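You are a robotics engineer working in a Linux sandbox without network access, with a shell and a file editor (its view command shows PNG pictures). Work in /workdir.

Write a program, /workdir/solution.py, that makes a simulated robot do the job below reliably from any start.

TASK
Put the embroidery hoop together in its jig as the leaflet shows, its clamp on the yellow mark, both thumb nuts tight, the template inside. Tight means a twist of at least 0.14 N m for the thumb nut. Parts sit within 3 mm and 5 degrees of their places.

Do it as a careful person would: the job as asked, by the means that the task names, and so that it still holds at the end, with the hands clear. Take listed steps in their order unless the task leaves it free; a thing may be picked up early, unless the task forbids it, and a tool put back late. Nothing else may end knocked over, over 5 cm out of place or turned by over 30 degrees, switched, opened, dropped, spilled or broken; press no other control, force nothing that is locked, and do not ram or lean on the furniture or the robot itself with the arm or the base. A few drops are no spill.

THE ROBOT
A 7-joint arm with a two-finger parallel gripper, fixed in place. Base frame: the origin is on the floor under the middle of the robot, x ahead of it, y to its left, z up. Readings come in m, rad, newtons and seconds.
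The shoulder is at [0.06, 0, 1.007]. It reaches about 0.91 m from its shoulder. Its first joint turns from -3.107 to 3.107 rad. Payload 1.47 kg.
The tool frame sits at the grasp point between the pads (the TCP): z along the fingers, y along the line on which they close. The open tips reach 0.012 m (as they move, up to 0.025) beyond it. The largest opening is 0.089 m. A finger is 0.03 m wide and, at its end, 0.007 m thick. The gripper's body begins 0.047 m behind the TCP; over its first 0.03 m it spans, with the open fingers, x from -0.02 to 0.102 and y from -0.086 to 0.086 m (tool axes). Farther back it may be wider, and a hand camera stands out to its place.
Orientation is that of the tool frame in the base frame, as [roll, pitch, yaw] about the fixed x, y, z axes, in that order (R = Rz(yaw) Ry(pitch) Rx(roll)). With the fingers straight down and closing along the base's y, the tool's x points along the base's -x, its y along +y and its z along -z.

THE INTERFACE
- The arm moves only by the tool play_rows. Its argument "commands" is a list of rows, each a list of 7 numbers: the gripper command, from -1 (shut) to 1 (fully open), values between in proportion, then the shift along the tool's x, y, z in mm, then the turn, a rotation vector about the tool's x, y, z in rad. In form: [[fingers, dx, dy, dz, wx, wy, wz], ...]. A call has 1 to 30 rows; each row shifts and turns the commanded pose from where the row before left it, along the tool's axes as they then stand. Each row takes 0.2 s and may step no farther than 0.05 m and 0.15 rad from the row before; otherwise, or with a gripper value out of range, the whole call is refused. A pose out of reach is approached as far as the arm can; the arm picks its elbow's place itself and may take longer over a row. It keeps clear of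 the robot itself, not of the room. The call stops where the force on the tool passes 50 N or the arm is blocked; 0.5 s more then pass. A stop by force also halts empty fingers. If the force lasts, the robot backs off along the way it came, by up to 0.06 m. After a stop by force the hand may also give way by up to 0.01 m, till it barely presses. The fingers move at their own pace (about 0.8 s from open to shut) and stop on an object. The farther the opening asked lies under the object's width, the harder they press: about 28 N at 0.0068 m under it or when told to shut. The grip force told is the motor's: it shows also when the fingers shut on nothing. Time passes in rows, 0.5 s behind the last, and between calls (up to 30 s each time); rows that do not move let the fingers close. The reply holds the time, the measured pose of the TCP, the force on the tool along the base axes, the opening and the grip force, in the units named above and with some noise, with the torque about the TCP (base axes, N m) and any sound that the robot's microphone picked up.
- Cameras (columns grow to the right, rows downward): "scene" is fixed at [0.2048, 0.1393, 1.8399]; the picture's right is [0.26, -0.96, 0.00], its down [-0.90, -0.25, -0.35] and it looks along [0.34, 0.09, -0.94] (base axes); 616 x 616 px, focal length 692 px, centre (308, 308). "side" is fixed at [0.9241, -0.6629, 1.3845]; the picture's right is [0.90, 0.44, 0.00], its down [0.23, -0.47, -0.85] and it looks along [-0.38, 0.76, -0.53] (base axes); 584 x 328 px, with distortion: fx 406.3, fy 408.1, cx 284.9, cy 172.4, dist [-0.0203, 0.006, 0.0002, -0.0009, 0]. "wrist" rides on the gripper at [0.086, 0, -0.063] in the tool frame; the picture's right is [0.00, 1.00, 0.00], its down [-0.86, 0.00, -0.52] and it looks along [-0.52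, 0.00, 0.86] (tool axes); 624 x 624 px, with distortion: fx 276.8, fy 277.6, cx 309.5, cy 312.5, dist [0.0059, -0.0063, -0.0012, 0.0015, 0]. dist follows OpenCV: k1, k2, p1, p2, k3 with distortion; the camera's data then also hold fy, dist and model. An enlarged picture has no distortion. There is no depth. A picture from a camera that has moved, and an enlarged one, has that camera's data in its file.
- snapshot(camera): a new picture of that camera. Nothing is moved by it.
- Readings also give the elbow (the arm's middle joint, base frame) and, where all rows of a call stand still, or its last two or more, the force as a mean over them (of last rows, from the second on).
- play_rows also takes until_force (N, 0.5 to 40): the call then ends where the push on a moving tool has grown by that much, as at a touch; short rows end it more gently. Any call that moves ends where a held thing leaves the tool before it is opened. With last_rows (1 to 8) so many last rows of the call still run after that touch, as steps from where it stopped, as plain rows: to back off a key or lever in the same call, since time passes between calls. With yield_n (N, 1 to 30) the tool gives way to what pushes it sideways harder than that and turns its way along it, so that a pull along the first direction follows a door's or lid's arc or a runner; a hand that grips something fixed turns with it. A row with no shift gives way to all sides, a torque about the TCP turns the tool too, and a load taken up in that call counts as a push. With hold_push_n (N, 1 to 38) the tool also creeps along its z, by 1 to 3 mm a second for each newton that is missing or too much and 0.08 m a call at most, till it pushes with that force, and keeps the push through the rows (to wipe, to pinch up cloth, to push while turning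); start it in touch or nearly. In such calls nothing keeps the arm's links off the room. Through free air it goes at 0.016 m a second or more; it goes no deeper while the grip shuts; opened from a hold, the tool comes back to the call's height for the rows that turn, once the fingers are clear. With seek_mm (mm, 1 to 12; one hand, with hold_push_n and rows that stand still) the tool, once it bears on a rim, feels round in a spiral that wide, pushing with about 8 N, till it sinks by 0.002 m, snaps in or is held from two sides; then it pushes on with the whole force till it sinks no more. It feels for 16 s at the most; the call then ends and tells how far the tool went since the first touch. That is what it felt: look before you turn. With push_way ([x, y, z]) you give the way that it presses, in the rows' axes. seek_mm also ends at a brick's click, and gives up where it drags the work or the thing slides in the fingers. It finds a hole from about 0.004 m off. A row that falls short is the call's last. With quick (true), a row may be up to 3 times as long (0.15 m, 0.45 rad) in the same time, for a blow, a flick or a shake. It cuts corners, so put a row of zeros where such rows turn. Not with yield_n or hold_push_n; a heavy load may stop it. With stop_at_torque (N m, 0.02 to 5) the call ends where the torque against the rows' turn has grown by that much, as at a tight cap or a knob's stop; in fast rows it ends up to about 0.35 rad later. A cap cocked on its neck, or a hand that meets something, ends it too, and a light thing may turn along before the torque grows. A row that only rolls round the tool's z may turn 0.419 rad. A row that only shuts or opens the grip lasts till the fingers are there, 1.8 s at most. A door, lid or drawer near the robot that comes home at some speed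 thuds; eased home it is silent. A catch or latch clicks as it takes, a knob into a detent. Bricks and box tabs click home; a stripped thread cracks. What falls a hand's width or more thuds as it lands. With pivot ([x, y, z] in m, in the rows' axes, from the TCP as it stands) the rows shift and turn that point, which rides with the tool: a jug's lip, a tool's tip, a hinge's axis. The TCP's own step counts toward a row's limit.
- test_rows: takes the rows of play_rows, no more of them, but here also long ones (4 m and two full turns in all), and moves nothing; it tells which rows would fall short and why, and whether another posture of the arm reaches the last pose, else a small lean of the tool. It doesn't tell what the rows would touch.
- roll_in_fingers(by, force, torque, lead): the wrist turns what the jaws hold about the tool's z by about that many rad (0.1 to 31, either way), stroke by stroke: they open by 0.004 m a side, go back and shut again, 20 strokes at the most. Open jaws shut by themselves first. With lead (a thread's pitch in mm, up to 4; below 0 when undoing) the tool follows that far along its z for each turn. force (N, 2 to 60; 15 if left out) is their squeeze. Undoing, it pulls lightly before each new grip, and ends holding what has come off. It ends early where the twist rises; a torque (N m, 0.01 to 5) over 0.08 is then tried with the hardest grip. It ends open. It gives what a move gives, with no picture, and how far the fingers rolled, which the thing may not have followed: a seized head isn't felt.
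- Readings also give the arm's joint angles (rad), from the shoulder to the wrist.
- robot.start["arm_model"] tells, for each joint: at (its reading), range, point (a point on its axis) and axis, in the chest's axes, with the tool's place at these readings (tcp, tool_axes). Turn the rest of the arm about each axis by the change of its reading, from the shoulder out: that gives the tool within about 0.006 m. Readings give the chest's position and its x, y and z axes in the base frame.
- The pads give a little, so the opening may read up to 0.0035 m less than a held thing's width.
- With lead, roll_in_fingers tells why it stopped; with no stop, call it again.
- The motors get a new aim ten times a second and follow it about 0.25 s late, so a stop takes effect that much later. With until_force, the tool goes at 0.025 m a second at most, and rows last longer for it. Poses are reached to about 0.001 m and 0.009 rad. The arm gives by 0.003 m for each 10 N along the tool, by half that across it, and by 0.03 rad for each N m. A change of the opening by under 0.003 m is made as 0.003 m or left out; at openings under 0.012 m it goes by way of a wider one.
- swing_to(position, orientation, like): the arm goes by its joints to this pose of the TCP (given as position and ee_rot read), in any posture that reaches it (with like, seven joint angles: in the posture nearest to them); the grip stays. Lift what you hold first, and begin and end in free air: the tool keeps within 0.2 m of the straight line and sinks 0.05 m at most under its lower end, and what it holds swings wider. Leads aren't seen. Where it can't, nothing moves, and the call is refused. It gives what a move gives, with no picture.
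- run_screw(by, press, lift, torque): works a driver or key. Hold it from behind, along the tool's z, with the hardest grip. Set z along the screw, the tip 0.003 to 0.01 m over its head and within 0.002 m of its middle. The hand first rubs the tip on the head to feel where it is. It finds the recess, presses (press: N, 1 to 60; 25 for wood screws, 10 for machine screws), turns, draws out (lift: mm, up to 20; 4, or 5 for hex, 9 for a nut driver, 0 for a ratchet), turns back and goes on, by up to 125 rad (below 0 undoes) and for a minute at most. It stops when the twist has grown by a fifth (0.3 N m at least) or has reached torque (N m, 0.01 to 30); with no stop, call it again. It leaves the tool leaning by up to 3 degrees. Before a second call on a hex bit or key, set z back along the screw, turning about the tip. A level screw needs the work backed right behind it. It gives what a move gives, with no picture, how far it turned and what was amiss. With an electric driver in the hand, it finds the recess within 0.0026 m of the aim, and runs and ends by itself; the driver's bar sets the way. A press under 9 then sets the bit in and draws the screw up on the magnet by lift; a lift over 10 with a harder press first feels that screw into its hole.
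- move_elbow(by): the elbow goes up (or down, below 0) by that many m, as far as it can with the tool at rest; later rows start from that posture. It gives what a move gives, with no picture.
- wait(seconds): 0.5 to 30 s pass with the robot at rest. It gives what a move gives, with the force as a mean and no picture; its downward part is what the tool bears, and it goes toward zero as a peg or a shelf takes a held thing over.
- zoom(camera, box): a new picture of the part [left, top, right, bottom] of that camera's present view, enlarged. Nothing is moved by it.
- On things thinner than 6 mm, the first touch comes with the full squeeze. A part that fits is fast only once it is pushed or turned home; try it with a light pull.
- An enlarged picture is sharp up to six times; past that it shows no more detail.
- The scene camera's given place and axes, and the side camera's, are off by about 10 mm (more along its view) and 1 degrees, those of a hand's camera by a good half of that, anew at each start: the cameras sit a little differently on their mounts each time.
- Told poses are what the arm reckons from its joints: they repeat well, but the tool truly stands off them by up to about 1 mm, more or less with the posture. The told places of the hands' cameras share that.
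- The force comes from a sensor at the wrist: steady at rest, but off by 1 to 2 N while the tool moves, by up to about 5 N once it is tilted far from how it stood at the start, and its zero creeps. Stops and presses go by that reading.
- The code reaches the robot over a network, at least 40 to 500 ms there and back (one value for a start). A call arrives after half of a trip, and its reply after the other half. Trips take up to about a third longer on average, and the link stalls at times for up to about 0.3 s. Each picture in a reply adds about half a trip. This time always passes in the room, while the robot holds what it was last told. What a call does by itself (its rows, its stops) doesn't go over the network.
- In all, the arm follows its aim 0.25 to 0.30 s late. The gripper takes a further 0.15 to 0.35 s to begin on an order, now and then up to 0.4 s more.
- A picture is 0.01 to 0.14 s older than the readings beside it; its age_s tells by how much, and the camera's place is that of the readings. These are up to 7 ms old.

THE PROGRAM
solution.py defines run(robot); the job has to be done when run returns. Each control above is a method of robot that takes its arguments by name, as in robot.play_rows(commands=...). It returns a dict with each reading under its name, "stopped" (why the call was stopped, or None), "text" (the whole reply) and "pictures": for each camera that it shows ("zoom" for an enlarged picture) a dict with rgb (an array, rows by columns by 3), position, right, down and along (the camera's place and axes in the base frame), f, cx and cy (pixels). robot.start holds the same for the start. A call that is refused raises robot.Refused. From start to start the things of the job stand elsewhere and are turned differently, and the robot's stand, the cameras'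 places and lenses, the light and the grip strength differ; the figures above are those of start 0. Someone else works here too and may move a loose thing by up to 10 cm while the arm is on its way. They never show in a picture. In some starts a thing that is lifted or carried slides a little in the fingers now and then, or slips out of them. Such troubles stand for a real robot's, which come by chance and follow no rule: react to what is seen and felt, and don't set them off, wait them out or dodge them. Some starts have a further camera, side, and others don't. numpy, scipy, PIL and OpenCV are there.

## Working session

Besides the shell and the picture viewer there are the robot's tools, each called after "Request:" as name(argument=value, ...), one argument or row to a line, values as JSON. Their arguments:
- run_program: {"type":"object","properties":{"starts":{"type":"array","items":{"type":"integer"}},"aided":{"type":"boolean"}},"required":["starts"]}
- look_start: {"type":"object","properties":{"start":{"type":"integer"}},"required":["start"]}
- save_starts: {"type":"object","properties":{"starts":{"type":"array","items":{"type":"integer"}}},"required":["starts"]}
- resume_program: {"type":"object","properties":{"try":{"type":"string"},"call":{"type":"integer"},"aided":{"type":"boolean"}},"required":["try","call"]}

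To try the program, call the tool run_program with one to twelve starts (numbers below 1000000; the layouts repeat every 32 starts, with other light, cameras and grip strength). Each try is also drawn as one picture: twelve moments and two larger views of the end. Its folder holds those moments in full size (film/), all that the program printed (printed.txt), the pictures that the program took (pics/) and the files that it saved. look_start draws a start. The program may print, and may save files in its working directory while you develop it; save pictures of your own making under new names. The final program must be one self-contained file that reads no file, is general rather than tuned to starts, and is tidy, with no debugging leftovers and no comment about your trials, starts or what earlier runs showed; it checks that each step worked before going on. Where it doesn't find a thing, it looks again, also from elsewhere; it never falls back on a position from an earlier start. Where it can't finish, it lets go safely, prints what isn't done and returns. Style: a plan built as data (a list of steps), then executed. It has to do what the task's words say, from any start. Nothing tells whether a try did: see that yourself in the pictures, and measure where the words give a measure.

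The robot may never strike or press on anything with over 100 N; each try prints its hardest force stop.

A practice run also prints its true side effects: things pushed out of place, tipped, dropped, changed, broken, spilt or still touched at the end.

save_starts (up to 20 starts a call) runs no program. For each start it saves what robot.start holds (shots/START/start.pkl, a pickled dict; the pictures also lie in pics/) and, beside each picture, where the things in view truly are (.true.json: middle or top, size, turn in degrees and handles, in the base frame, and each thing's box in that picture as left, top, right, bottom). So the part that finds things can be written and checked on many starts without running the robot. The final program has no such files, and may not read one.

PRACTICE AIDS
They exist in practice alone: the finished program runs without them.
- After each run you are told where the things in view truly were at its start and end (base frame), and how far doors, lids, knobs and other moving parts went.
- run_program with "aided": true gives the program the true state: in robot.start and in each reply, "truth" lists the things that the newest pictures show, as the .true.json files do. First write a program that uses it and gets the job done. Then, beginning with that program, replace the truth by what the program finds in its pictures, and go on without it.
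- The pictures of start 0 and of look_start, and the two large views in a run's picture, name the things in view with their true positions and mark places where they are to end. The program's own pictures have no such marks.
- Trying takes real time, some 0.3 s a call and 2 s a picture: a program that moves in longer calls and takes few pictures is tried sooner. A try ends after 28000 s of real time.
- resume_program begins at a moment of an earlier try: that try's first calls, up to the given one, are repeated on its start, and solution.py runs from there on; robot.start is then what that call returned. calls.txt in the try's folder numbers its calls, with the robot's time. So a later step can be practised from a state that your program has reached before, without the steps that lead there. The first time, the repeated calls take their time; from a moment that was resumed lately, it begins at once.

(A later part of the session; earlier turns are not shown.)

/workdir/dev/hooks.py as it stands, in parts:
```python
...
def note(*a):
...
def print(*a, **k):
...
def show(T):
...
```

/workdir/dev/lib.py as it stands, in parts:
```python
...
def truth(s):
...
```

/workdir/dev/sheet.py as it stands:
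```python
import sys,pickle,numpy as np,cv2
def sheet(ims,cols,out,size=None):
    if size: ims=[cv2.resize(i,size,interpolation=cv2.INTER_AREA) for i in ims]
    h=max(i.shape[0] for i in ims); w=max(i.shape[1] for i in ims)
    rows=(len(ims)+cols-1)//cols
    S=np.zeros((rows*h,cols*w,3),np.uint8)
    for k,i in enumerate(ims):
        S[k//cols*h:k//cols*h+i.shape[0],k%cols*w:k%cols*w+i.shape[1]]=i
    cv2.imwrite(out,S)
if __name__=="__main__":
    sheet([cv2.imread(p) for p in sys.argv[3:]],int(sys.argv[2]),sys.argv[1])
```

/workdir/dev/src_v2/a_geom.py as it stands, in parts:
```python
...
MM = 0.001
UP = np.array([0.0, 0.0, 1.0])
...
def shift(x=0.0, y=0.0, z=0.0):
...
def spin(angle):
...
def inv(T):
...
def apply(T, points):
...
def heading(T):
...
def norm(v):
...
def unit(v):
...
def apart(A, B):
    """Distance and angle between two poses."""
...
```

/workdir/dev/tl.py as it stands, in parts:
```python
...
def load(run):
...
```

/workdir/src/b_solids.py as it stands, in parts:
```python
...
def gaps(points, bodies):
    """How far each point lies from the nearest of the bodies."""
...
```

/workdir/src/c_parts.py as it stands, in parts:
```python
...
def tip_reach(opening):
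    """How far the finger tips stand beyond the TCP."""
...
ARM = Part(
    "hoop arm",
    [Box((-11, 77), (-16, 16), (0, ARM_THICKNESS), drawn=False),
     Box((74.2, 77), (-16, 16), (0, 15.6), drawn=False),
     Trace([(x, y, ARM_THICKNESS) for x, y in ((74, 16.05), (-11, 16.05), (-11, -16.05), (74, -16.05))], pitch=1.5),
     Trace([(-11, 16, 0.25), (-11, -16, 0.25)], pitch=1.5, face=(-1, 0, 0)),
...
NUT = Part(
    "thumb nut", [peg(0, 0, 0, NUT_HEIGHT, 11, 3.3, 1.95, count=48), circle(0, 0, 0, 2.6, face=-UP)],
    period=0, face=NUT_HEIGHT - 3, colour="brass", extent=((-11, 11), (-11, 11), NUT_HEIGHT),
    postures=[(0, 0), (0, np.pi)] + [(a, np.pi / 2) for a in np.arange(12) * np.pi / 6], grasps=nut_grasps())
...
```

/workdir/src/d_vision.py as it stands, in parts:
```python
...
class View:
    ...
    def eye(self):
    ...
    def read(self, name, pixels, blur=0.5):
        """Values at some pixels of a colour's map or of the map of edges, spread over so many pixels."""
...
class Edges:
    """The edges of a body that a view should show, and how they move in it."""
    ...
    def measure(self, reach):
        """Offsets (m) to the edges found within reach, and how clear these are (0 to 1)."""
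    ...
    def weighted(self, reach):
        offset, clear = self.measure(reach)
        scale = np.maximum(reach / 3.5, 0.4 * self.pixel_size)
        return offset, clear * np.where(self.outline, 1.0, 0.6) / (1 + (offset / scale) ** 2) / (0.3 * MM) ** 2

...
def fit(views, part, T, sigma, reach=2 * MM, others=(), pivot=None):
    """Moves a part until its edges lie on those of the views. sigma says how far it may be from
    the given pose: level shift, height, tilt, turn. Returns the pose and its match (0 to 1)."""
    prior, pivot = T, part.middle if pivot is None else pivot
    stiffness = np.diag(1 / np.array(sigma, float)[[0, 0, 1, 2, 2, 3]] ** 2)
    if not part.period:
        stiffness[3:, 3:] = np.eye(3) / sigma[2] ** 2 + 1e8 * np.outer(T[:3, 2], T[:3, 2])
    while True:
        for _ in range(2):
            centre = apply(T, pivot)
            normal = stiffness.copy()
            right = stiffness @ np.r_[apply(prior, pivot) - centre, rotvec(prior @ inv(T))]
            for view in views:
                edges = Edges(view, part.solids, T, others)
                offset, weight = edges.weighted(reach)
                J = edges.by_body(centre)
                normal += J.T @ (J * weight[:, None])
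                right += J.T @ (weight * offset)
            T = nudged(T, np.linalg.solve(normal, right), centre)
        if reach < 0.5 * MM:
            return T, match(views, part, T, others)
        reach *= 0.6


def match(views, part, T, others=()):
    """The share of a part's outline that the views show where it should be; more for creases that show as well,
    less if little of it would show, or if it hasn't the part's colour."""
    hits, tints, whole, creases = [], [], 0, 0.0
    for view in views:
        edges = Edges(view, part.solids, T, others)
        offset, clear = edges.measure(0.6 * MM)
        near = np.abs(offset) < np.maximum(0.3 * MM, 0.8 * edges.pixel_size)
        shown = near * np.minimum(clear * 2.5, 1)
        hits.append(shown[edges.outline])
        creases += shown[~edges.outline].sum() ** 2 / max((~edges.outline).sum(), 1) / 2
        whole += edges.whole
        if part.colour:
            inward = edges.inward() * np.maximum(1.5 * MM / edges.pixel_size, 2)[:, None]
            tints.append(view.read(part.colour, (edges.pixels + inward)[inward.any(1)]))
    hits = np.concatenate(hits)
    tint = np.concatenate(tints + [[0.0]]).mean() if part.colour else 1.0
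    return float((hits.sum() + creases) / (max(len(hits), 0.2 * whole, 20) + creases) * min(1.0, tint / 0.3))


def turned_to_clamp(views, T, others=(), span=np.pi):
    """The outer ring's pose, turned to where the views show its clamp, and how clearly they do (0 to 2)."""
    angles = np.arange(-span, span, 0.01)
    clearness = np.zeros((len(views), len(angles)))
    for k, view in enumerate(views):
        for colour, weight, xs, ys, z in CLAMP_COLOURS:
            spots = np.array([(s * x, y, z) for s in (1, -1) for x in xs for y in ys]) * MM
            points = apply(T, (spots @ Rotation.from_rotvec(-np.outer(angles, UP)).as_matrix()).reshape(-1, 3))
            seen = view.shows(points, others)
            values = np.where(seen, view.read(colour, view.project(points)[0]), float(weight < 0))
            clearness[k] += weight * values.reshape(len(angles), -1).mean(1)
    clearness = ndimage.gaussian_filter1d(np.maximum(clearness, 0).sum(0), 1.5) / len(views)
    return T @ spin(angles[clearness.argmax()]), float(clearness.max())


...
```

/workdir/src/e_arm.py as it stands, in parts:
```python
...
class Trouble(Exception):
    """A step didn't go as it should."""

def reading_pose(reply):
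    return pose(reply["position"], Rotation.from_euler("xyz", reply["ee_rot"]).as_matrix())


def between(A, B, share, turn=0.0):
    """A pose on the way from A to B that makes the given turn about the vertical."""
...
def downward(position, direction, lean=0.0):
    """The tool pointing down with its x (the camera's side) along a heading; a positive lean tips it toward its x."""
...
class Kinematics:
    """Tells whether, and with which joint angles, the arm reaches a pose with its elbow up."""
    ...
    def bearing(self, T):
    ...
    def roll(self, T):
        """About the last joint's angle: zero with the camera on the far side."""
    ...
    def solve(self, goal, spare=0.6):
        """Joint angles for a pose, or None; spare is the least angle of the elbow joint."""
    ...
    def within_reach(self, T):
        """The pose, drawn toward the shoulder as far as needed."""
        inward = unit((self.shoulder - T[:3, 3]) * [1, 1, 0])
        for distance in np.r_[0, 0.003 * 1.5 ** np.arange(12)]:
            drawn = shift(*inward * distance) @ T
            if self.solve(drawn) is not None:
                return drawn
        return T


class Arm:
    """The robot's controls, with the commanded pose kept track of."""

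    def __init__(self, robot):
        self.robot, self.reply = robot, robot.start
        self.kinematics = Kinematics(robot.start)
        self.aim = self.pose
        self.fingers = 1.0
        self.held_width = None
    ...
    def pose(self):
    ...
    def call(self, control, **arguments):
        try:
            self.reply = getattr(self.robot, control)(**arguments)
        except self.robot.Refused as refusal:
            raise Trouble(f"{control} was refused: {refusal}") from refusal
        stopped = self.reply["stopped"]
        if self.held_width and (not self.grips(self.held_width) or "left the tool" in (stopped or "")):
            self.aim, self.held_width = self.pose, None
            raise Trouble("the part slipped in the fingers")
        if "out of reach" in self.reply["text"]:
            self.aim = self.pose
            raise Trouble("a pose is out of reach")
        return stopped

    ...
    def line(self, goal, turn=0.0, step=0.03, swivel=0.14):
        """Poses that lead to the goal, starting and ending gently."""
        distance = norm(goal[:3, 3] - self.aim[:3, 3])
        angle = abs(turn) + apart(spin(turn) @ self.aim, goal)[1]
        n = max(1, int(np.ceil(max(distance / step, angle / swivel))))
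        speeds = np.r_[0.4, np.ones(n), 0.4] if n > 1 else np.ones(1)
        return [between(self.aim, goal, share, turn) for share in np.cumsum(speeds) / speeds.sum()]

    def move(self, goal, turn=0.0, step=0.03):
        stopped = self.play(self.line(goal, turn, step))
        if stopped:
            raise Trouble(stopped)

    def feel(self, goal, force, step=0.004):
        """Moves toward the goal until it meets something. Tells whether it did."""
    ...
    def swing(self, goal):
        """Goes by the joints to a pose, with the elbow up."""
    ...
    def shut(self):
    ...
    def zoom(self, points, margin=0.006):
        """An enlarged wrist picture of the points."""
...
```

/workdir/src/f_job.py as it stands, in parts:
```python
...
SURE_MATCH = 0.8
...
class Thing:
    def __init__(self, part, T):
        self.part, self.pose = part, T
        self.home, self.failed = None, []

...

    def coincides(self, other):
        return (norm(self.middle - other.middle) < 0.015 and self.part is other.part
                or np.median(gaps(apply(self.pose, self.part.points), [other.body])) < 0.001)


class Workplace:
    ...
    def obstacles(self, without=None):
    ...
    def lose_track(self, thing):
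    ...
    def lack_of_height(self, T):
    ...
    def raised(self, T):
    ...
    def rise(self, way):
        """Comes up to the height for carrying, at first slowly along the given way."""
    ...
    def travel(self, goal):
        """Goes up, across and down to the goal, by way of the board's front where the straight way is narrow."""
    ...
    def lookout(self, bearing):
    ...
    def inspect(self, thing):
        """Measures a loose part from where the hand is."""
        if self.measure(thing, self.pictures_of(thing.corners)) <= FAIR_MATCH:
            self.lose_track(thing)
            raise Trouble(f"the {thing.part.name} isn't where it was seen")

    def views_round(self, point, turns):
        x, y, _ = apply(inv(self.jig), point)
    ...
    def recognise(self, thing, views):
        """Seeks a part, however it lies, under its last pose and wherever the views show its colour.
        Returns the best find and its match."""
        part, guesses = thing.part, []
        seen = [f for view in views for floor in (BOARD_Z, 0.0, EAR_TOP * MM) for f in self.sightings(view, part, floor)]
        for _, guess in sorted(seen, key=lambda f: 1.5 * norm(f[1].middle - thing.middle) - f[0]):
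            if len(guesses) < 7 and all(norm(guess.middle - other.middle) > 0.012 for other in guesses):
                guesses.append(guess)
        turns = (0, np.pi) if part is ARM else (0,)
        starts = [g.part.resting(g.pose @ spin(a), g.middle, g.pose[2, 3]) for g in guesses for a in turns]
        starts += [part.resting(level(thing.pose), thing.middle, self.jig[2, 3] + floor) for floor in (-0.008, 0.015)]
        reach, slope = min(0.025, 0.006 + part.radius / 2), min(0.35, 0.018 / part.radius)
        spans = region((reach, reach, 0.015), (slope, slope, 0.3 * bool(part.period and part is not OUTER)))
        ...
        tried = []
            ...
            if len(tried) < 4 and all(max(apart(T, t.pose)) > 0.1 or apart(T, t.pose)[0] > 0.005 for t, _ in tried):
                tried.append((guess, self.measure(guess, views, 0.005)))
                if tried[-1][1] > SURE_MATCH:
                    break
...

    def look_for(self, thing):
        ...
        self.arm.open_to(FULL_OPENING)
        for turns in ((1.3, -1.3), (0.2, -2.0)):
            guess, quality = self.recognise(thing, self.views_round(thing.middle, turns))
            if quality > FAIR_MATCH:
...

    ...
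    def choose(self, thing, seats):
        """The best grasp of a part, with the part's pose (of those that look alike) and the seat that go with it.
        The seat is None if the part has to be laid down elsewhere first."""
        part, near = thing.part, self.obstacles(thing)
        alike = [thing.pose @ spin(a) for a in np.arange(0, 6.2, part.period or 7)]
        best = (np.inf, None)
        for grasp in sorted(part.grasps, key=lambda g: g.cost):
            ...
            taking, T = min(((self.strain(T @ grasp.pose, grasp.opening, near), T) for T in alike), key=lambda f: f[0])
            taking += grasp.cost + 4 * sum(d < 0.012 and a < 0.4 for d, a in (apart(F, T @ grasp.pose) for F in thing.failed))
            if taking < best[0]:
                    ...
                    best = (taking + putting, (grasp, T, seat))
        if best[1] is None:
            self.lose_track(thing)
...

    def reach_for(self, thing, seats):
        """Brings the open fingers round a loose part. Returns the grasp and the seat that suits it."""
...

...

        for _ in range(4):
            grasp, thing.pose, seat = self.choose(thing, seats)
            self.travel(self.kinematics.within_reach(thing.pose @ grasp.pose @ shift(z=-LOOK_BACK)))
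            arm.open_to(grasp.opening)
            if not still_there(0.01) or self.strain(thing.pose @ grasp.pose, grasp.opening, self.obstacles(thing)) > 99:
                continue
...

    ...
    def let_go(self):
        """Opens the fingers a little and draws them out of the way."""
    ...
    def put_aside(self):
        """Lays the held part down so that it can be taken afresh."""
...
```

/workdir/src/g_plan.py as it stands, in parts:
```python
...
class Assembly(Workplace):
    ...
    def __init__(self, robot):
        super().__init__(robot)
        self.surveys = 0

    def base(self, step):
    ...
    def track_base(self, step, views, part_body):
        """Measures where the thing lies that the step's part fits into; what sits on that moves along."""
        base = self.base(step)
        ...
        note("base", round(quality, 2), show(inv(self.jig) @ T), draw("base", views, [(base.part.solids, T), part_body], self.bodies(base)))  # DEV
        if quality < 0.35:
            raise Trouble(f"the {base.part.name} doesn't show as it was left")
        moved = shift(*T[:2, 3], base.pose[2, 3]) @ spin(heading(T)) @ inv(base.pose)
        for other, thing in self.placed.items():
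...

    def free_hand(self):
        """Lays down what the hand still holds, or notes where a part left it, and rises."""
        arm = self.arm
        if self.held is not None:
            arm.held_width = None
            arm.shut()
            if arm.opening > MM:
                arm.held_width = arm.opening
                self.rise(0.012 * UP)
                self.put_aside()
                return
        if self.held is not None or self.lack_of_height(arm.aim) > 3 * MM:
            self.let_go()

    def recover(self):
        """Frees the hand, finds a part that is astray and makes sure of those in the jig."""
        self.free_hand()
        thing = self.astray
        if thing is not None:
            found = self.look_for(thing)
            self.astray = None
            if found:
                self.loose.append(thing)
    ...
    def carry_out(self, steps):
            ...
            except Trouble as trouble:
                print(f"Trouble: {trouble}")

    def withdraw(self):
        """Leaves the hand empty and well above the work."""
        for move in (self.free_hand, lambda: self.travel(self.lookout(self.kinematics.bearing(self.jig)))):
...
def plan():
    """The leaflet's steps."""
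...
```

```bash
cd /workdir; cat > dev/pr.sh <<'E'
#!/bin/bash
# condensed log of a run: pr.sh 010_start7 [width]; good measurements are left out
cat /workdir/runs/$1/log.txt | grep -v "^survey\|Not done\|^above\|^shut\|^jig\|left the tool\|roll_in\|^-- rel" | sed 's/ \/ contact_force.*width/ w/; s/stopped in row [0-9]*: //; s/outer ring/OUT/; s/inner ring/INN/; s/hoop arm/ARM/; s/thumb nut/NUT/; s/-0\.0 /0 /g; s/ 0\.0 / 0 /g; s/; the commanded.*//; s/the part slipped in the fingers/DROP/; s/!! Trouble:/!!/; s/\] \[[0-9., ]*\] #/] #/' | awk '
/^base/{if($2>0.6)next}
/^check/{if($3>0.7)next}
/^grip/{n=split($0,a,/[][]/); m=0; k=split(a[2],q,", "); for(i=1;i<=k;i++) if(q[i]>m)m=q[i]; if(m>0.72&&m-q[1]<0.1)next}
/^measure/{if($3>0.72&&$(NF-3)<=2){ok++;next}}
/^choose/{printf "choose %s%s; ",$3,($NF=="False"?" restage":""); next}
/^lowered/{printf "low %s; ",$4; next}
/^==/{printf "\n== %s %s %s: ",$3,$4,$NF; next}
{print}' | cut -c1-${2:-150} | awk '{k=$0; gsub(/[0-9.#-]+/,"",k); if(c[k]++<6||$0~/^==/)print}'
E
dev/pr.sh 012_start10 | head -50;  dev/pr.sh 012_start3 | head -90
```

```text
== OUT in 35.8: choose 1.1; !! DROP

== OUT in 107.5: choose 1.93; !! DROP

== OUT in 163.0: choose 1.97; low -0.1; 
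== INN in 232.5: choose 2.65; grip INN [0.61, 0.97] change [-1.7 -0.2 0 | 0.3 -0.1 1.6] w 0.0088 ov16
!! DROP
!! a pose is out of reach

== INN in 291.4: choose 1.36; !! DROP
!! a pose is out of reach
!! a pose is out of reach
!! a pose is out of reach
!! a pose is out of reach
!! a pose is out of reach
!! calls 702 cpu 69

== OUT in 38.1: choose 1.03; !! DROP

== OUT in 116.6: choose 0.63; !! DROP

== OUT in 172.9: choose 1.88; low 0.2; 
== INN in 244.9: choose 2.72; !! DROP

== INN in 311.5: choose 1.19; !! DROP

== INN in 359.3: choose 1.12; !! DROP

== INN in 431.5: choose 1.13; low 6.0; 
== right arm 480.2: choose 1.87; choose 2.31; !! DROP
== right arm 533.8: choose 4.5; !! DROP
== right arm 612.4: choose 6.83; base 0.14 [-1.2 -0.4 0 | 0 0 1.0] ov51
!! the INN doesn't show as it was left
== right arm 675.5: choose 2.68; low 0; 
== left arm 736.8: choose 0.59; choose 1.54; !! DROP
== left arm 823.0: choose 4.03; !! DROP
measure ARM 0.62 [-41.0 -85.7 -3.3 | -0.1 5.8 167.0] #498 err 11 tilt 4/6 ov73
== left arm 906.9: choose 3.83; low 0.1; base 0.55 [-2.5 -0.6 0 | 0 0 0.0] ov85
== right NUT, 963.4: choose 0.24; !! DROP
measure NUT 0.56 [79.8 -32.7 3.9 | -3.3 -37.9 1.3] #584 err 2 tilt 38/90 ov90
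measure NUT 0.59 [75.9 -25.0 10.1 | 92.1 -6.2 -6.0] #584 err 2 tilt 92/90 ov91
measure NUT 0.5 [74.4 -24.8 10.9 | 89.8 6.5 6.5] #584 err 2 tilt 90/90 ov92
measure NUT 0 [80.8 21.2 7.8 | -19.7 0.3 0.1] #584 err 57 tilt 20/90 ov93
== right NUT, 1053.0: !! there is no way to take the NUT
measure NUT 0.59 [75.2 -24.5 9.9 | 95.3 -6.0 -5.4] #608 err 3 tilt 95/90 ov101
measure NUT 0.69 [75.5 -24.2 10.3 | 97.2 -7.9 -6.9] #608 err 3 tilt 97/90 ov102
== right NUT, 1104.8: !! there is no way to take the NUT
== right NUT, 1156.2: !! there is no way to take the NUT
== right NUT, 1211.0: !! there is no way to take the NUT
== right NUT, 1267.3: !! there is no way to take the NUT
== right NUT, 1320.7: !! there is no way to take the NUT
== right NUT, 1373.9: !! there is no way to take the NUT
== right NUT, 1428.0: !! there is no way to take the NUT
== right NUT, 1478.0: !! there is no way to take the NUT
== right NUT, 1529.7: !! Traceback (most recent call last):
  File "solution.py", line 1856, in run
    _run(robot)
    ~~~~^^^^^^^
  File "solution.py", line 1744, in run
    job.carry_out(steps)
    ~~~~~~~~~~~~~^^^^^^^
  File "solution.py", line 1865, in _carry_out
    _carry(self, steps)
    ~~~~~~^^^^^^^^^^^^^
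  File "solution.py", line 1714, in carry_out
    self.do(waiting[0], [step.part for step in waiting])
    ~~~~~~~^^^^^^^^^^^^^^^^^^^^^^^^^^^^^^^^^^^^^^^^^^^^^
  File "solution.py", line 1792, in _do
    if _TRIES[step] > 4 + 2 * BUDGET[step.part.name]: raise RuntimeError("stuck")
                                                      ^^^^^^^^^^^^^^^^^^^^^^^^^^^
RuntimeError: stuck
!! calls 818 cpu 408
```

```bash
cd /workdir && python - <<'E'
import pickle,numpy as np
np.set_printoptions(suppress=True,precision=3,linewidth=200)
L=pickle.load(open('runs/012_start10/log.pkl','rb'))
n=0
for i,(c,k,r) in enumerate(L):
    t=[l for l in r.get('text','').split('\n') if 'out of reach' in l]
    if t:
        n+=1
        if n<5:
            C=np.array(k['commands']); print(i,r['time'],len(C),C[:,1:4].sum(0).round(1),C[:,4:].sum(0).round(2),t[0][48:],'\n   from',L[i-1][2].get('position'),L[i-1][2].get('ee_rot'),L[i-1][2].get('joint angles'),'\n   to',r['position'],r['ee_rot'],r['joint angles'])
import sys; sys.path.insert(0,'dev')
from sheet import *
sheet([cv2.imread('runs/012_start3/ov_%03d.jpg'%k) for k in (51,73,102,85)],2,'dev/s1.png',(800,400))
E
grep -n "ov49\|ov5[0-3]\|ov7[3-6]" runs/012_start3/log.txt | cut -c1-170; grep -n "choose hoop" runs/012_start3/log.txt | cut -c1-120
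```

```text
163 278.8 21 [-3.7 57.   0.4] [ 0.26 -0.    2.59] row 9 (row 9: the arm is stretched; short by 0.003 m and 0.07 rad) 
   from None None None 
   to [0.6866, 0.2761, 0.8913] [-3.138, 0.103, 0.668] [0.414, 1.203, 0.058, 0.36, -0.075, 1.681, -0.236]
201 338.9 21 [ -3.9 -60.9   0.4] [-0.26  0.   -2.59] row 4 (row 4: the arm is stretched; short by 0.004 m and 0.14 rad) 
   from None None None 
   to [0.7006, 0.2743, 0.8913] [-3.138, 0.094, -0.541] [0.382, 1.23, -0.038, 0.316, 0.113, 1.649, 0.915]
207 345.5 21 [ -3.9 -60.9   0.4] [-0.26  0.   -2.59] row 3 (row 3: the arm is stretched; short by 0.002 m and 0.07 rad) 
   from None None None 
   to [0.7014, 0.2721, 0.8911] [-3.138, 0.101, -0.602] [0.367, 1.126, 0.014, 0.511, 0.072, 1.559, 0.974]
213 351.9 21 [ -3.9 -60.9   0.4] [-0.26  0.   -2.59] row 3 (row 3: the arm is stretched; short by 0.002 m and 0.07 rad) 
   from None None None 
   to [0.7021, 0.2718, 0.8907] [-3.14, 0.099, -0.602] [0.367, 1.173, 0.017, 0.426, 0.066, 1.599, 0.977]
106:grip hoop arm [0.99] change [-0.3 0.1 -0.1 | 0.3 0.1 0.4] w 0.032 ov49
107:grip hoop arm [0.95] change [0.2 -0.1 0.1 | 0.0 0.2 0.0] w 0.032 ov50
108:base 0.14 [-1.2 -0.4 -0.0 | 0.0 -0.0 1.0] ov51
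110:measure hoop arm 0.96 [201.1 -139.5 -0.9 | -4.0 0.3 0.2] [0.96, 0.99] #382 err 1 tilt 4/0 ov52
113:measure hoop arm 1.0 [201.3 -139.1 -1.0 | -0.0 -0.1 0.4] [0.89, 1.0] #387 err 1 tilt 0/0 ov53
147:measure hoop arm 0.62 [-41.0 -85.7 -3.3 | -0.1 5.8 167.0] [0.47, 0.47, 0.62] #498 err 11 tilt 4/6 ov73
148:measure hoop arm 0.89 [-33.4 -81.4 9.1 | -9.6 0.9 169.7] [0.79, 0.89] #498 err 0 tilt 6/6 ov74
149:base 0.88 [-2.6 -1.0 -0.0 | -0.0 -0.0 0.1] ov75
150:check hoop arm 0.9 [0.3 -0.1 0.0 | -0.0 -0.0 0.0] middle off [-2.3 -0.9] ov76
79:choose hoop arm 1.87 [41.0 0.0 16.7 | 0.0 180.0 0.0] rolls 0.68 -2.15
81:choose hoop arm 2.31 [41.0 0.0 16.7 | 180.0 0.0 0.0] rolls 0.67 0.99
90:choose hoop arm 4.5 [68.4 0.0 26.5 | 179.8 0.0 -9.0] rolls 0.37 0.95
102:choose hoop arm 6.83 [58.9 -0.0 28.4 | -178.0 -0.0 -26.9] rolls 0.48 0.97
112:choose hoop arm 2.68 [41.0 0.0 16.7 | 180.0 0.0 0.0] rolls 0.66 0.99
124:choose hoop arm 0.59 [41.0 0.0 16.7 | 0.0 180.0 0.0] rolls 0.59 1.38
126:choose hoop arm 1.54 [41.0 0.0 16.7 | 180.0 0.0 0.0] rolls 0.58 -1.76
140:choose hoop arm 4.03 [63.6 0.0 26.5 | 0.0 174.3 -0.0] rolls 2.07 1.43
155:choose hoop arm 3.83 [63.6 0.0 26.5 | 0.0 174.3 -0.0] rolls 1.49 1.43
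```

View /workdir/dev/s1.png

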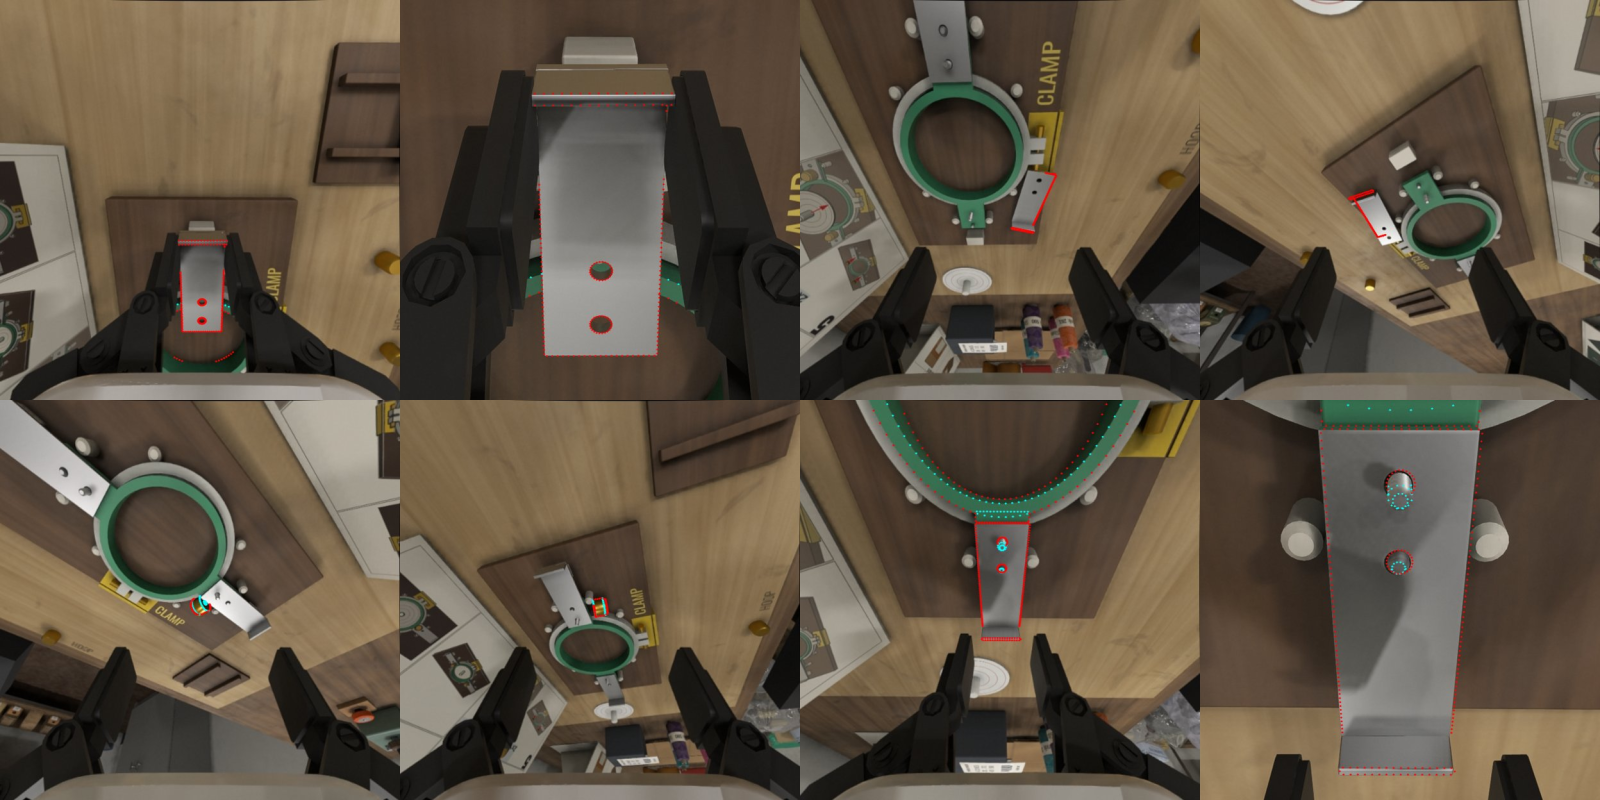

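```bash
cd /workdir && cat > dev/u4.py <<'E'
exec(open('/workdir/dev/tl.py').read())
exec(open('/workdir/dev/lib.py').read().split('def truth')[1].join(['import glob,json\ndef truth','']))
def crossing(P,A):
    M=np.eye(3)-A[:,:,None]*A[:,None,:]; x=np.linalg.solve(M.sum(0),np.einsum('kij,kj->i',M,P)); return x,[round(norm(m@(x-p))*1e3,1) for m,p in zip(M,P)]
out=[]
for s in range(16):
    d=pickle.load(open(f'/workdir/shots/{s}/start.pkl','rb')); J,TH=truth(s); k=Kinematics(d)
    if s<2: print(crossing(k.points[:3],k.axes[:3]),k.shoulder,apply(inv(k.tool),crossing(k.points[4:],k.axes[4:])[0]),crossing(k.points[4:],k.axes[4:])[1],k.range[:,1])
    q=[k.solve(downward(apply(J,(x,0,.0267+.025)),heading(J)+np.pi/2),.1) for x in (.074,-.074)]
    out.append((round(float(min(a[3] for a in q)),2), apply(inv(J),k.shoulder)[:2].round(2).tolist()))
print(out)
job,view,pics,L=load('011_start7')
i=[p[0] for p in pics if p[0]>222][0]; print([p for p in pics if 200<p[0]<250])
T=job.jig@shift(.0754,-.0407,.0002)
for i in [p[0] for p in pics if 222<p[0]<250]:
    e=Edges(view(i),NUT.solids,T); o,c=e.measure(.6*MM); 
    print(i,round(match([view(i)],NUT,T),2),e.pixel_size[:1]/MM,(o[e.outline]/MM).round(1)[:24],c[e.outline].round(1)[:24])
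E
python dev/u4.py
```

```text
(array([0.0599, 0.0001, 1.0069]), [0.0, 0.0, 0.0]) [0.0599 0.0001 1.0069] [ 0.023   0.0306 -0.2494] [2.6, 37.9, 38.2] [3.0543 2.0595 3.0543 3.1591 3.0543 3.1067 3.0543]
(array([ 0.0599, -0.    ,  1.0068]), [0.0, 0.0, 0.0]) [ 0.0599 -0.      1.0068] [ 0.0284 -0.0253 -0.2462] [0.6, 38.0, 38.0] [3.0543 2.0595 3.0543 3.1591 3.0543 3.1067 3.0543]
[(1.46, [-0.22, -0.56]), (1.46, [-0.22, -0.56]), (1.46, [-0.22, -0.56]), (1.8, [-0.21, -0.49]), (1.14, [-0.22, -0.61]), (0.87, [-0.17, -0.66]), (1.91, [-0.16, -0.5]), (1.75, [-0.07, -0.56]), (1.41, [-0.12, -0.61]), (1.14, [-0.22, -0.61]), (0.87, [-0.17, -0.66]), (1.69, [-0.16, -0.54]), (1.91, [-0.16, -0.49]), (1.14, [-0.22, -0.61]), (1.68, [-0.12, -0.56]), (1.3, [-0.27, -0.56])]
[(203, 's'), (206, 's'), (210, 's'), (211, 'z'), (214, 's'), (215, 'z'), (218, 's'), (219, 'z'), (222, 's'), (223, 'z'), (227, 's'), (228, 'z'), (232, 's'), (233, 'z'), (241, 's'), (242, 'z')]
223 0.63 [0.3414] [-0.  -0.1 -0.1 -0.1 -0.5  0.7  0.5  0.5  0.7 -0.4 -0.4  0.3 -0.5  0.7 -0.9 -0.9 -0.9 -0.9 -0.8 -0.1  0.9 -0.6 -0.1  0. ] [1.  1.  1.  0.8 0.  1.  1.  1.  1.  1.  1.  1.  1.  0.3 0.  0.  0.  0.  1.  1.  1.  0.5 1.  1. ]
227 0.38 [0.6873] [-1.7 -0.6 -0.6 -0.4 -0.4 -0.5 -0.4 -0.4 -0.5 -0.5 -0.1 -0.1 -1.7 -1.7 -1.7 -1.7 -1.7 -1.6 -1.6 -1.6 -1.5 -1.5 -1.5 -1.4] [0.  1.  1.  1.  1.  1.  1.  1.  1.  1.  0.9 0.8 0.  0.  0.  0.  0.  0.  0.  0.  1.  1.  1.  1. ]
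228 0.99 [0.1146] [-0.2 -0.2 -0.1 -0.2 -0.1 -0.2 -0.1 -0.1 -0.1 -0.1 -0.1 -0.  -0.  -0.1 -0.1  0.  -0.  -0.1 -0.  -0.1 -0.  -0.   0.1  0. ] [0.7 0.8 0.6 0.9 0.9 0.7 0.6 0.4 0.4 0.5 0.6 0.5 0.4 0.4 0.4 0.4 0.5 0.5 0.6 0.5 0.4 0.7 1.  1. ]
232 0.64 [0.4598] [-0.5 -0.3 -0.5 -0.5 -0.5 -0.3 -0.3 -0.1 -1.2 -1.2 -0.4 -0.2 -0.3 -0.5 -0.2 -0.  -0.1 -0.1 -0.1  0.   0.1  0.1 -0.  -0.1] [1.  1.  1.  1.  1.  1.  1.  1.  0.  0.  0.9 1.  0.9 0.7 0.7 1.  1.  1.  1.  1.  1.  1.  1.  1. ]
233 0.91 [0.0766] [-0.3 -0.1 -0.4 -0.1 -0.4 -0.2 -0.4 -0.2 -0.4 -0.2 -0.3 -0.2 -0.3 -0.2 -0.1 -0.1 -0.2 -0.1 -0.1 -0.1 -0.1  0.  -0.   0.1] [1.  1.  1.  1.  1.  1.  1.  1.  0.6 0.6 0.9 1.  1.  0.9 0.6 1.  1.  1.  1.  1.  1.  1.  1.  1. ]
241 0.23 [0.6375] [-1.6  0.7  0.2 -0.4 -0.8 -1.2  0.5  0.3 -0.2 -0.5 -0.8 -0.9 -0.9 -0.9 -1.6 -1.6 -1.6 -1.6 -0.2 -1.6 -1.6 -1.2 -0.7 -0.3] [0.  0.9 0.9 0.9 1.  1.  1.  1.  0.8 0.9 0.9 0.8 0.9 0.9 0.  0.  0.  0.  0.9 0.  1.  1.  1.  1. ]
242 0.34 [0.1063] [-0.5 -0.5  0.3 -0.2 -0.6 -0.1 -0.1  0.6  0.6  0.1 -0.  -0.1 -0.5 -0.2 -0.3 -0.   0.1  0.   0.2  0.4 -0.5 -0.5 -0.6 -0.2] [0.  0.  0.7 0.9 0.  0.2 0.2 1.  1.  0.7 1.  0.8 0.8 1.  0.9 1.  0.9 1.  1.  0.3 0.  0.  0.  1. ]
```

```bash
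cd /workdir && python - <<'E'
def sub(f,a,b,n=1):
    s=open(f).read(); assert s.count(a)>=1,(f,a); open(f,'w').write(s.replace(a,b) if n==0 else s.replace(a,b,n))
def cut(f,a,b,new):
    s=open(f).read(); i=s.index(a); j=s.index(b,i); open(f,'w').write(s[:i]+new+s[j:])
f='src/e_arm.py'
sub(f,'''def reading_pose(''','''class Blocked(Trouble):
    """The arm didn't get where it was sent."""


def reading_pose(''')
cut(f,'''        inward = unit((self.shoulder''','''class Arm:''','''        inward = unit((self.shoulder - T[:3, 3]) * [1, 1, 0])
        short = 0.0
        for enough in (0.0, 0.016, 0.064, 0.128, 0.256):
            if self.solve(shift(*inward * enough) @ T) is not None:
                while enough - short > 2 * MM:
                    middle = (short + enough) / 2
                    reached = self.solve(shift(*inward * middle) @ T) is not None
                    short, enough = (short, middle) if reached else (middle, enough)
                return shift(*inward * enough) @ T
            short = enough
        return T


''')
sub(f,'raise Trouble("a pose is out of reach")','raise Blocked("a pose is out of reach")')
sub(f,'raise Trouble(f"{control} was refused','raise Blocked(f"{control} was refused')
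sub(f,'raise Trouble(stopped)','raise Blocked(stopped)',0)
cut(f,'''        """Poses that lead to the goal''','''    def move(''','''        """Poses within reach that lead to the goal, starting and ending gently."""
        distance = norm(goal[:3, 3] - self.aim[:3, 3])
        angle = abs(turn) + apart(spin(turn) @ self.aim, goal)[1]
        n = max(1, int(np.ceil(max(distance / step, angle / swivel))))
        speeds = np.r_[0.4, np.ones(n), 0.4] if n > 1 else np.ones(1)
        poses = [between(self.aim, goal, share, turn) for share in np.cumsum(speeds) / speeds.sum()]
        if angle > 0.2 or distance > 0.08:
            poses = [self.kinematics.within_reach(T) for T in poses[:-1]] + poses[-1:]
        cuts = [1 + int(apart(A, B)[0] / 0.048) for A, B in zip([self.aim] + poses, poses)]
        return [between(A, B, (k + 1) / n) for A, B, n in zip([self.aim] + poses, poses, cuts) for k in range(n)]

''')
f='src/d_vision.py'
sub(f,'''        return offset, clear * np.where(self.outline, 1.0, 0.6) / (1 + (offset / scale) ** 2) / (0.3 * MM) ** 2''',
'''        variance = (0.27 * MM) ** 2 + (0.5 * self.pixel_size) ** 2
        return offset, clear * np.where(self.outline, 1.0, 0.6) / (1 + (offset / scale) ** 2) / variance''')
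cut(f,'def match(','def turned_to_clamp','''def match(views, part, T, others=()):
    """The share of a part's outline that the views show where it should be, the sharper views counting more;
    more for creases that show as well, less if little of it would show, or if it hasn't the part's colour."""
    sums = np.zeros(6)
    for view in views:
        edges = Edges(view, part.solids, T, others)
        if edges.outline.sum() < 8:
            continue
        offset, clear = edges.measure(0.6 * MM)
        shown = (np.abs(offset) < np.maximum(0.3 * MM, 0.8 * edges.pixel_size)) * np.minimum(clear * 2.5, 1)
        creases = shown[~edges.outline].sum() ** 2 / max((~edges.outline).sum(), 1) / 2
        inward = edges.inward() * np.maximum(1.5 * MM / edges.pixel_size, 2)[:, None]
        tints = view.read(part.colour, (edges.pixels + inward)[inward.any(1)]) if part.colour else np.ones(1)
        sums += np.array([shown[edges.outline].sum(), edges.outline.sum(), max(0.2 * edges.whole, 14), creases,
                          tints.sum(), len(tints)]) * MM / np.median(edges.pixel_size)
    hits, outline, least, creases, tint, tinted = sums
    return float((hits + creases) / (max(outline, least, 1) + creases) * min(1.0, tint / max(tinted, 1) / 0.3))


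''')
f='src/f_job.py'
sub(f,'''                tried.append((guess, self.measure(guess, views, 0.005)))
                if tried[-1][1] > SURE_MATCH:''','''                tried.append((guess, self.measure(guess, [self.arm.zoom(guess.corners, 0.012)] + views, 0.005)))
                if tried[-1][1] > SURE_MATCH - 0.05:''')
sub(f,'''        for turns in ((1.3, -1.3), (0.2, -2.0)):
            guess, quality = self.recognise(thing, self.views_round(thing.middle, turns))''','''        for _ in range(2):
            thing.looks += 1
            turns = ((1.3, -1.3), (0.3, -1.9), (1.9, -0.5))[(thing.looks - 1) % 3]
            guess, quality = self.recognise(thing, self.views_round(thing.middle, turns))''')
sub(f,"self.home, self.failed = None, []","self.home, self.failed, self.looks = None, [], 0")
sub(f,'''    def coincides(self, other):''','''    def misgiving(self, T):
        """A cost for a pose of the hand like one that has failed."""
        return 4 * sum(distance < 0.012 and angle < 0.4 for distance, angle in (apart(F, T) for F in self.failed))

    def coincides(self, other):''')
sub(f,'''grasp.cost + 4 * sum(d < 0.012 and a < 0.4 for d, a in (apart(F, T @ grasp.pose) for F in thing.failed))''','''grasp.cost + thing.misgiving(T @ grasp.pose)''')
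sub(f,'''        The seat is None if the part has to be laid down elsewhere first."""''','''        The seat is None if the part has to be laid down elsewhere first, the grasp if there is no room for any."""''')
sub(f,"best = (np.inf, None)","best = (np.inf, (None, thing.pose, None))")
cut(f,'''        if best[1] is None:''','''    def reach_for(''','''        if best[1][0]: note("choose", part.name, round(best[0], 2), show(best[1][0].pose), "rolls", round(self.kinematics.roll(best[1][1] @ best[1][0].pose), 2), best[1][2] is not None and round(self.kinematics.roll(best[1][2] @ best[1][0].pose), 2))  # DEV
        return best[1]

    def drag_clear(self, nut):
        """Draws a nut out of a corner, with the shut fingers pressed on its top."""
        arm, near, heights = self.arm, self.obstacles(), apply(nut.pose, NUT.points)[:, 2]
        angles = np.arange(24) * np.pi / 12
        ways = np.c_[np.cos(angles), np.sin(angles), np.zeros(24)]
        foot, top = np.r_[nut.middle[:2], heights.min()], np.r_[nut.middle[:2], heights.max()]

        def crowding(middle, radius):
            return np.mean(gaps(np.concatenate([middle + radius * ways + z * UP for z in (0.005, 0.013)]), near) < MM)

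        def hindrance(way):
            return (sum(12 * crowding(foot + share * way, 0.008) for share in (0.2, 0.4, 0.6, 0.8, 1.0))
                    + sum(6 * crowding(foot + way, radius) for radius in (0.017, 0.025)))

        def cost(option):
            way, T = option
            strain = max(self.strain(shift(*share * way - MM * UP) @ T, 0.0, near) for share in (0, 0.3, 1))
            return hindrance(way) + strain + nut.misgiving(T) + 300 * norm(apply(T, (0, 0, tip_reach(0))) - top)

        options = [(way, downward(top, a) @ shift(x, y, -tip_reach(0))) for way in sorted(0.028 * ways, key=hindrance)[:4]
                   for a in angles[::2] for x, y in ((0, 0), (0.012, 0), (-0.012, 0), (0, 0.006), (0, -0.006))]
        way, T = min(options, key=cost)
        note("drag", cost((way, T)), (way @ self.jig[:3, :3] / MM).round(0), show(inv(self.jig) @ T))  # DEV
        if cost((way, T)) < np.inf:
            nut.failed.append(T)
            self.travel(self.raised(T))
            arm.shut()
            if not arm.feel(shift(z=0.007) @ T, 5) and arm.feel(shift(z=-0.004) @ T, 4, step=1.2 * MM):
                note("drag from", show(inv(T) @ arm.pose), arm.reply["contact_force"])  # DEV
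                arm.feel(shift(*way) @ arm.aim, 12, step=0.003)
                note("drag to", show(inv(T) @ arm.pose), arm.reply["contact_force"])  # DEV
            self.rise(0.012 * UP)

''')
sub(f,'''            grasp, thing.pose, seat = self.choose(thing, seats)
''','''            grasp, thing.pose, seat = self.choose(thing, seats)
            if grasp is None:
                break
''')
sub(f,'''        self.lose_track(thing)
        raise Trouble(f"the fingers don't get round''','''        self.lose_track(thing)
        if thing.part is NUT:
            self.drag_clear(thing)
        raise Trouble(f"the fingers don't get round''')
f='src/g_plan.py'
sub(f,'''        """Measures where the thing lies that the step's part fits into; what sits on that moves along."""''','''        """Measures where the thing lies that the step's part fits into, if it shows; what sits on it moves along."""''')
sub(f,'''        if quality < 0.35:
            raise Trouble(f"the {base.part.name} doesn't show as it was left")
''','''        if quality < 0.5:
            return
''')
cut(f,'    def free_hand(self):','        thing = self.astray\n','''    def free_hand(self):
        """Rises, and lays down what the hand still holds or notes where a part left it.
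        An arm that was blocked takes up its usual posture again."""
        arm = self.arm
        if self.held is not None:
            arm.held_width = None
            arm.shut()
        if self.held is not None and arm.opening > MM:
            arm.held_width = arm.opening
            self.rise(0.012 * UP)
        elif self.held is not None or self.lack_of_height(arm.aim) > 3 * MM:
            self.let_go()
        if self.blockings > 1:
            self.blockings = 0
            arm.swing(self.lookout(self.kinematics.bearing(self.jig)))
        if self.held is not None:
            self.put_aside()

    def recover(self):
        """Frees the hand, finds a part that is astray and makes sure of those in the jig."""
        self.free_hand()
''')
sub(f,"        self.surveys = 0\n","        self.surveys = self.blockings = 0\n")
sub(f,'''                print(f"Trouble: {trouble}")

    def withdraw''','''                print(f"Trouble: {trouble}")
                self.blockings += isinstance(trouble, Blocked)

    def withdraw''')
E
python dev/build.py dev && cat > dev/u5.py <<'E'
exec(open('/workdir/dev/tl.py').read())
job,view,pics,L=load('012_start3'); J=job.jig
for st in plan()[:4]: job.placed[st]=Thing(st.part,J@shift(-.0025,-.0008)@st.seat)
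nut=Thing(NUT,J@pose(np.array([75.5,-24.2,10.3])*MM,np.radians([92,-6,-6])))
vs=[view(p[0]) for p in pics if 575<p[0]<586]; print(job.measure(nut,vs,.005))
class Stop(Exception): pass
def stop(*a): raise Stop
job.travel=stop
for T in (nut.pose,J@shift(.0745,-.028,0),J@shift(.039,0,0),J@shift(.111,.028,0)):
    nut.pose=T; t=time.time(); print(job.choose(nut,[])[0],time.time()-t)
    try: job.drag_clear(nut)
    except Stop: print(time.time()-t)
job,view,pics,L=load('011_start7'); T=job.jig@shift(.0754,-.0407,.0002); print(match([view(227),view(228)],NUT,T))
E
python dev/u5.py
```

```text
dev 1881 lines
measure thumb nut 0.55 [74.4 -24.5 11.0 | 89.9 5.5 5.5] [0.55, 0.51, 0.49]  ov1
0.5451937138966351
None 0.01677107810974121
drag 0.15195763571301346 [ 14. -24.   0.] [74.5 -31.9 45.3 | 180.0 -0.2 -0.0]
3.215606927871704
None 0.2267136573791504
drag 2.309859123305725 [ 14. -24.   0.] [71.5 -33.2 39.6 | 173.8 -46.8 -0.0]
3.132439374923706
choose thumb nut 30.86 [-10.0 0.0 27.0 | 180.0 -0.0 0.0] rolls 1.12 False
<__main__.Grasp object at 0x7f181e6faba0> 0.2376549243927002
drag 0.8008653520306341 [-24.  14.   0.] [39.0 0.0 39.6 | 127.4 127.1 0.0]
3.2664313316345215
None 0.24402499198913574
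drag 2.974693981606247 [24. 14.  0.] [111.0 34.0 39.6 | 180.0 -0.2 -0.0]
3.376753807067871
0.902578861552835
```

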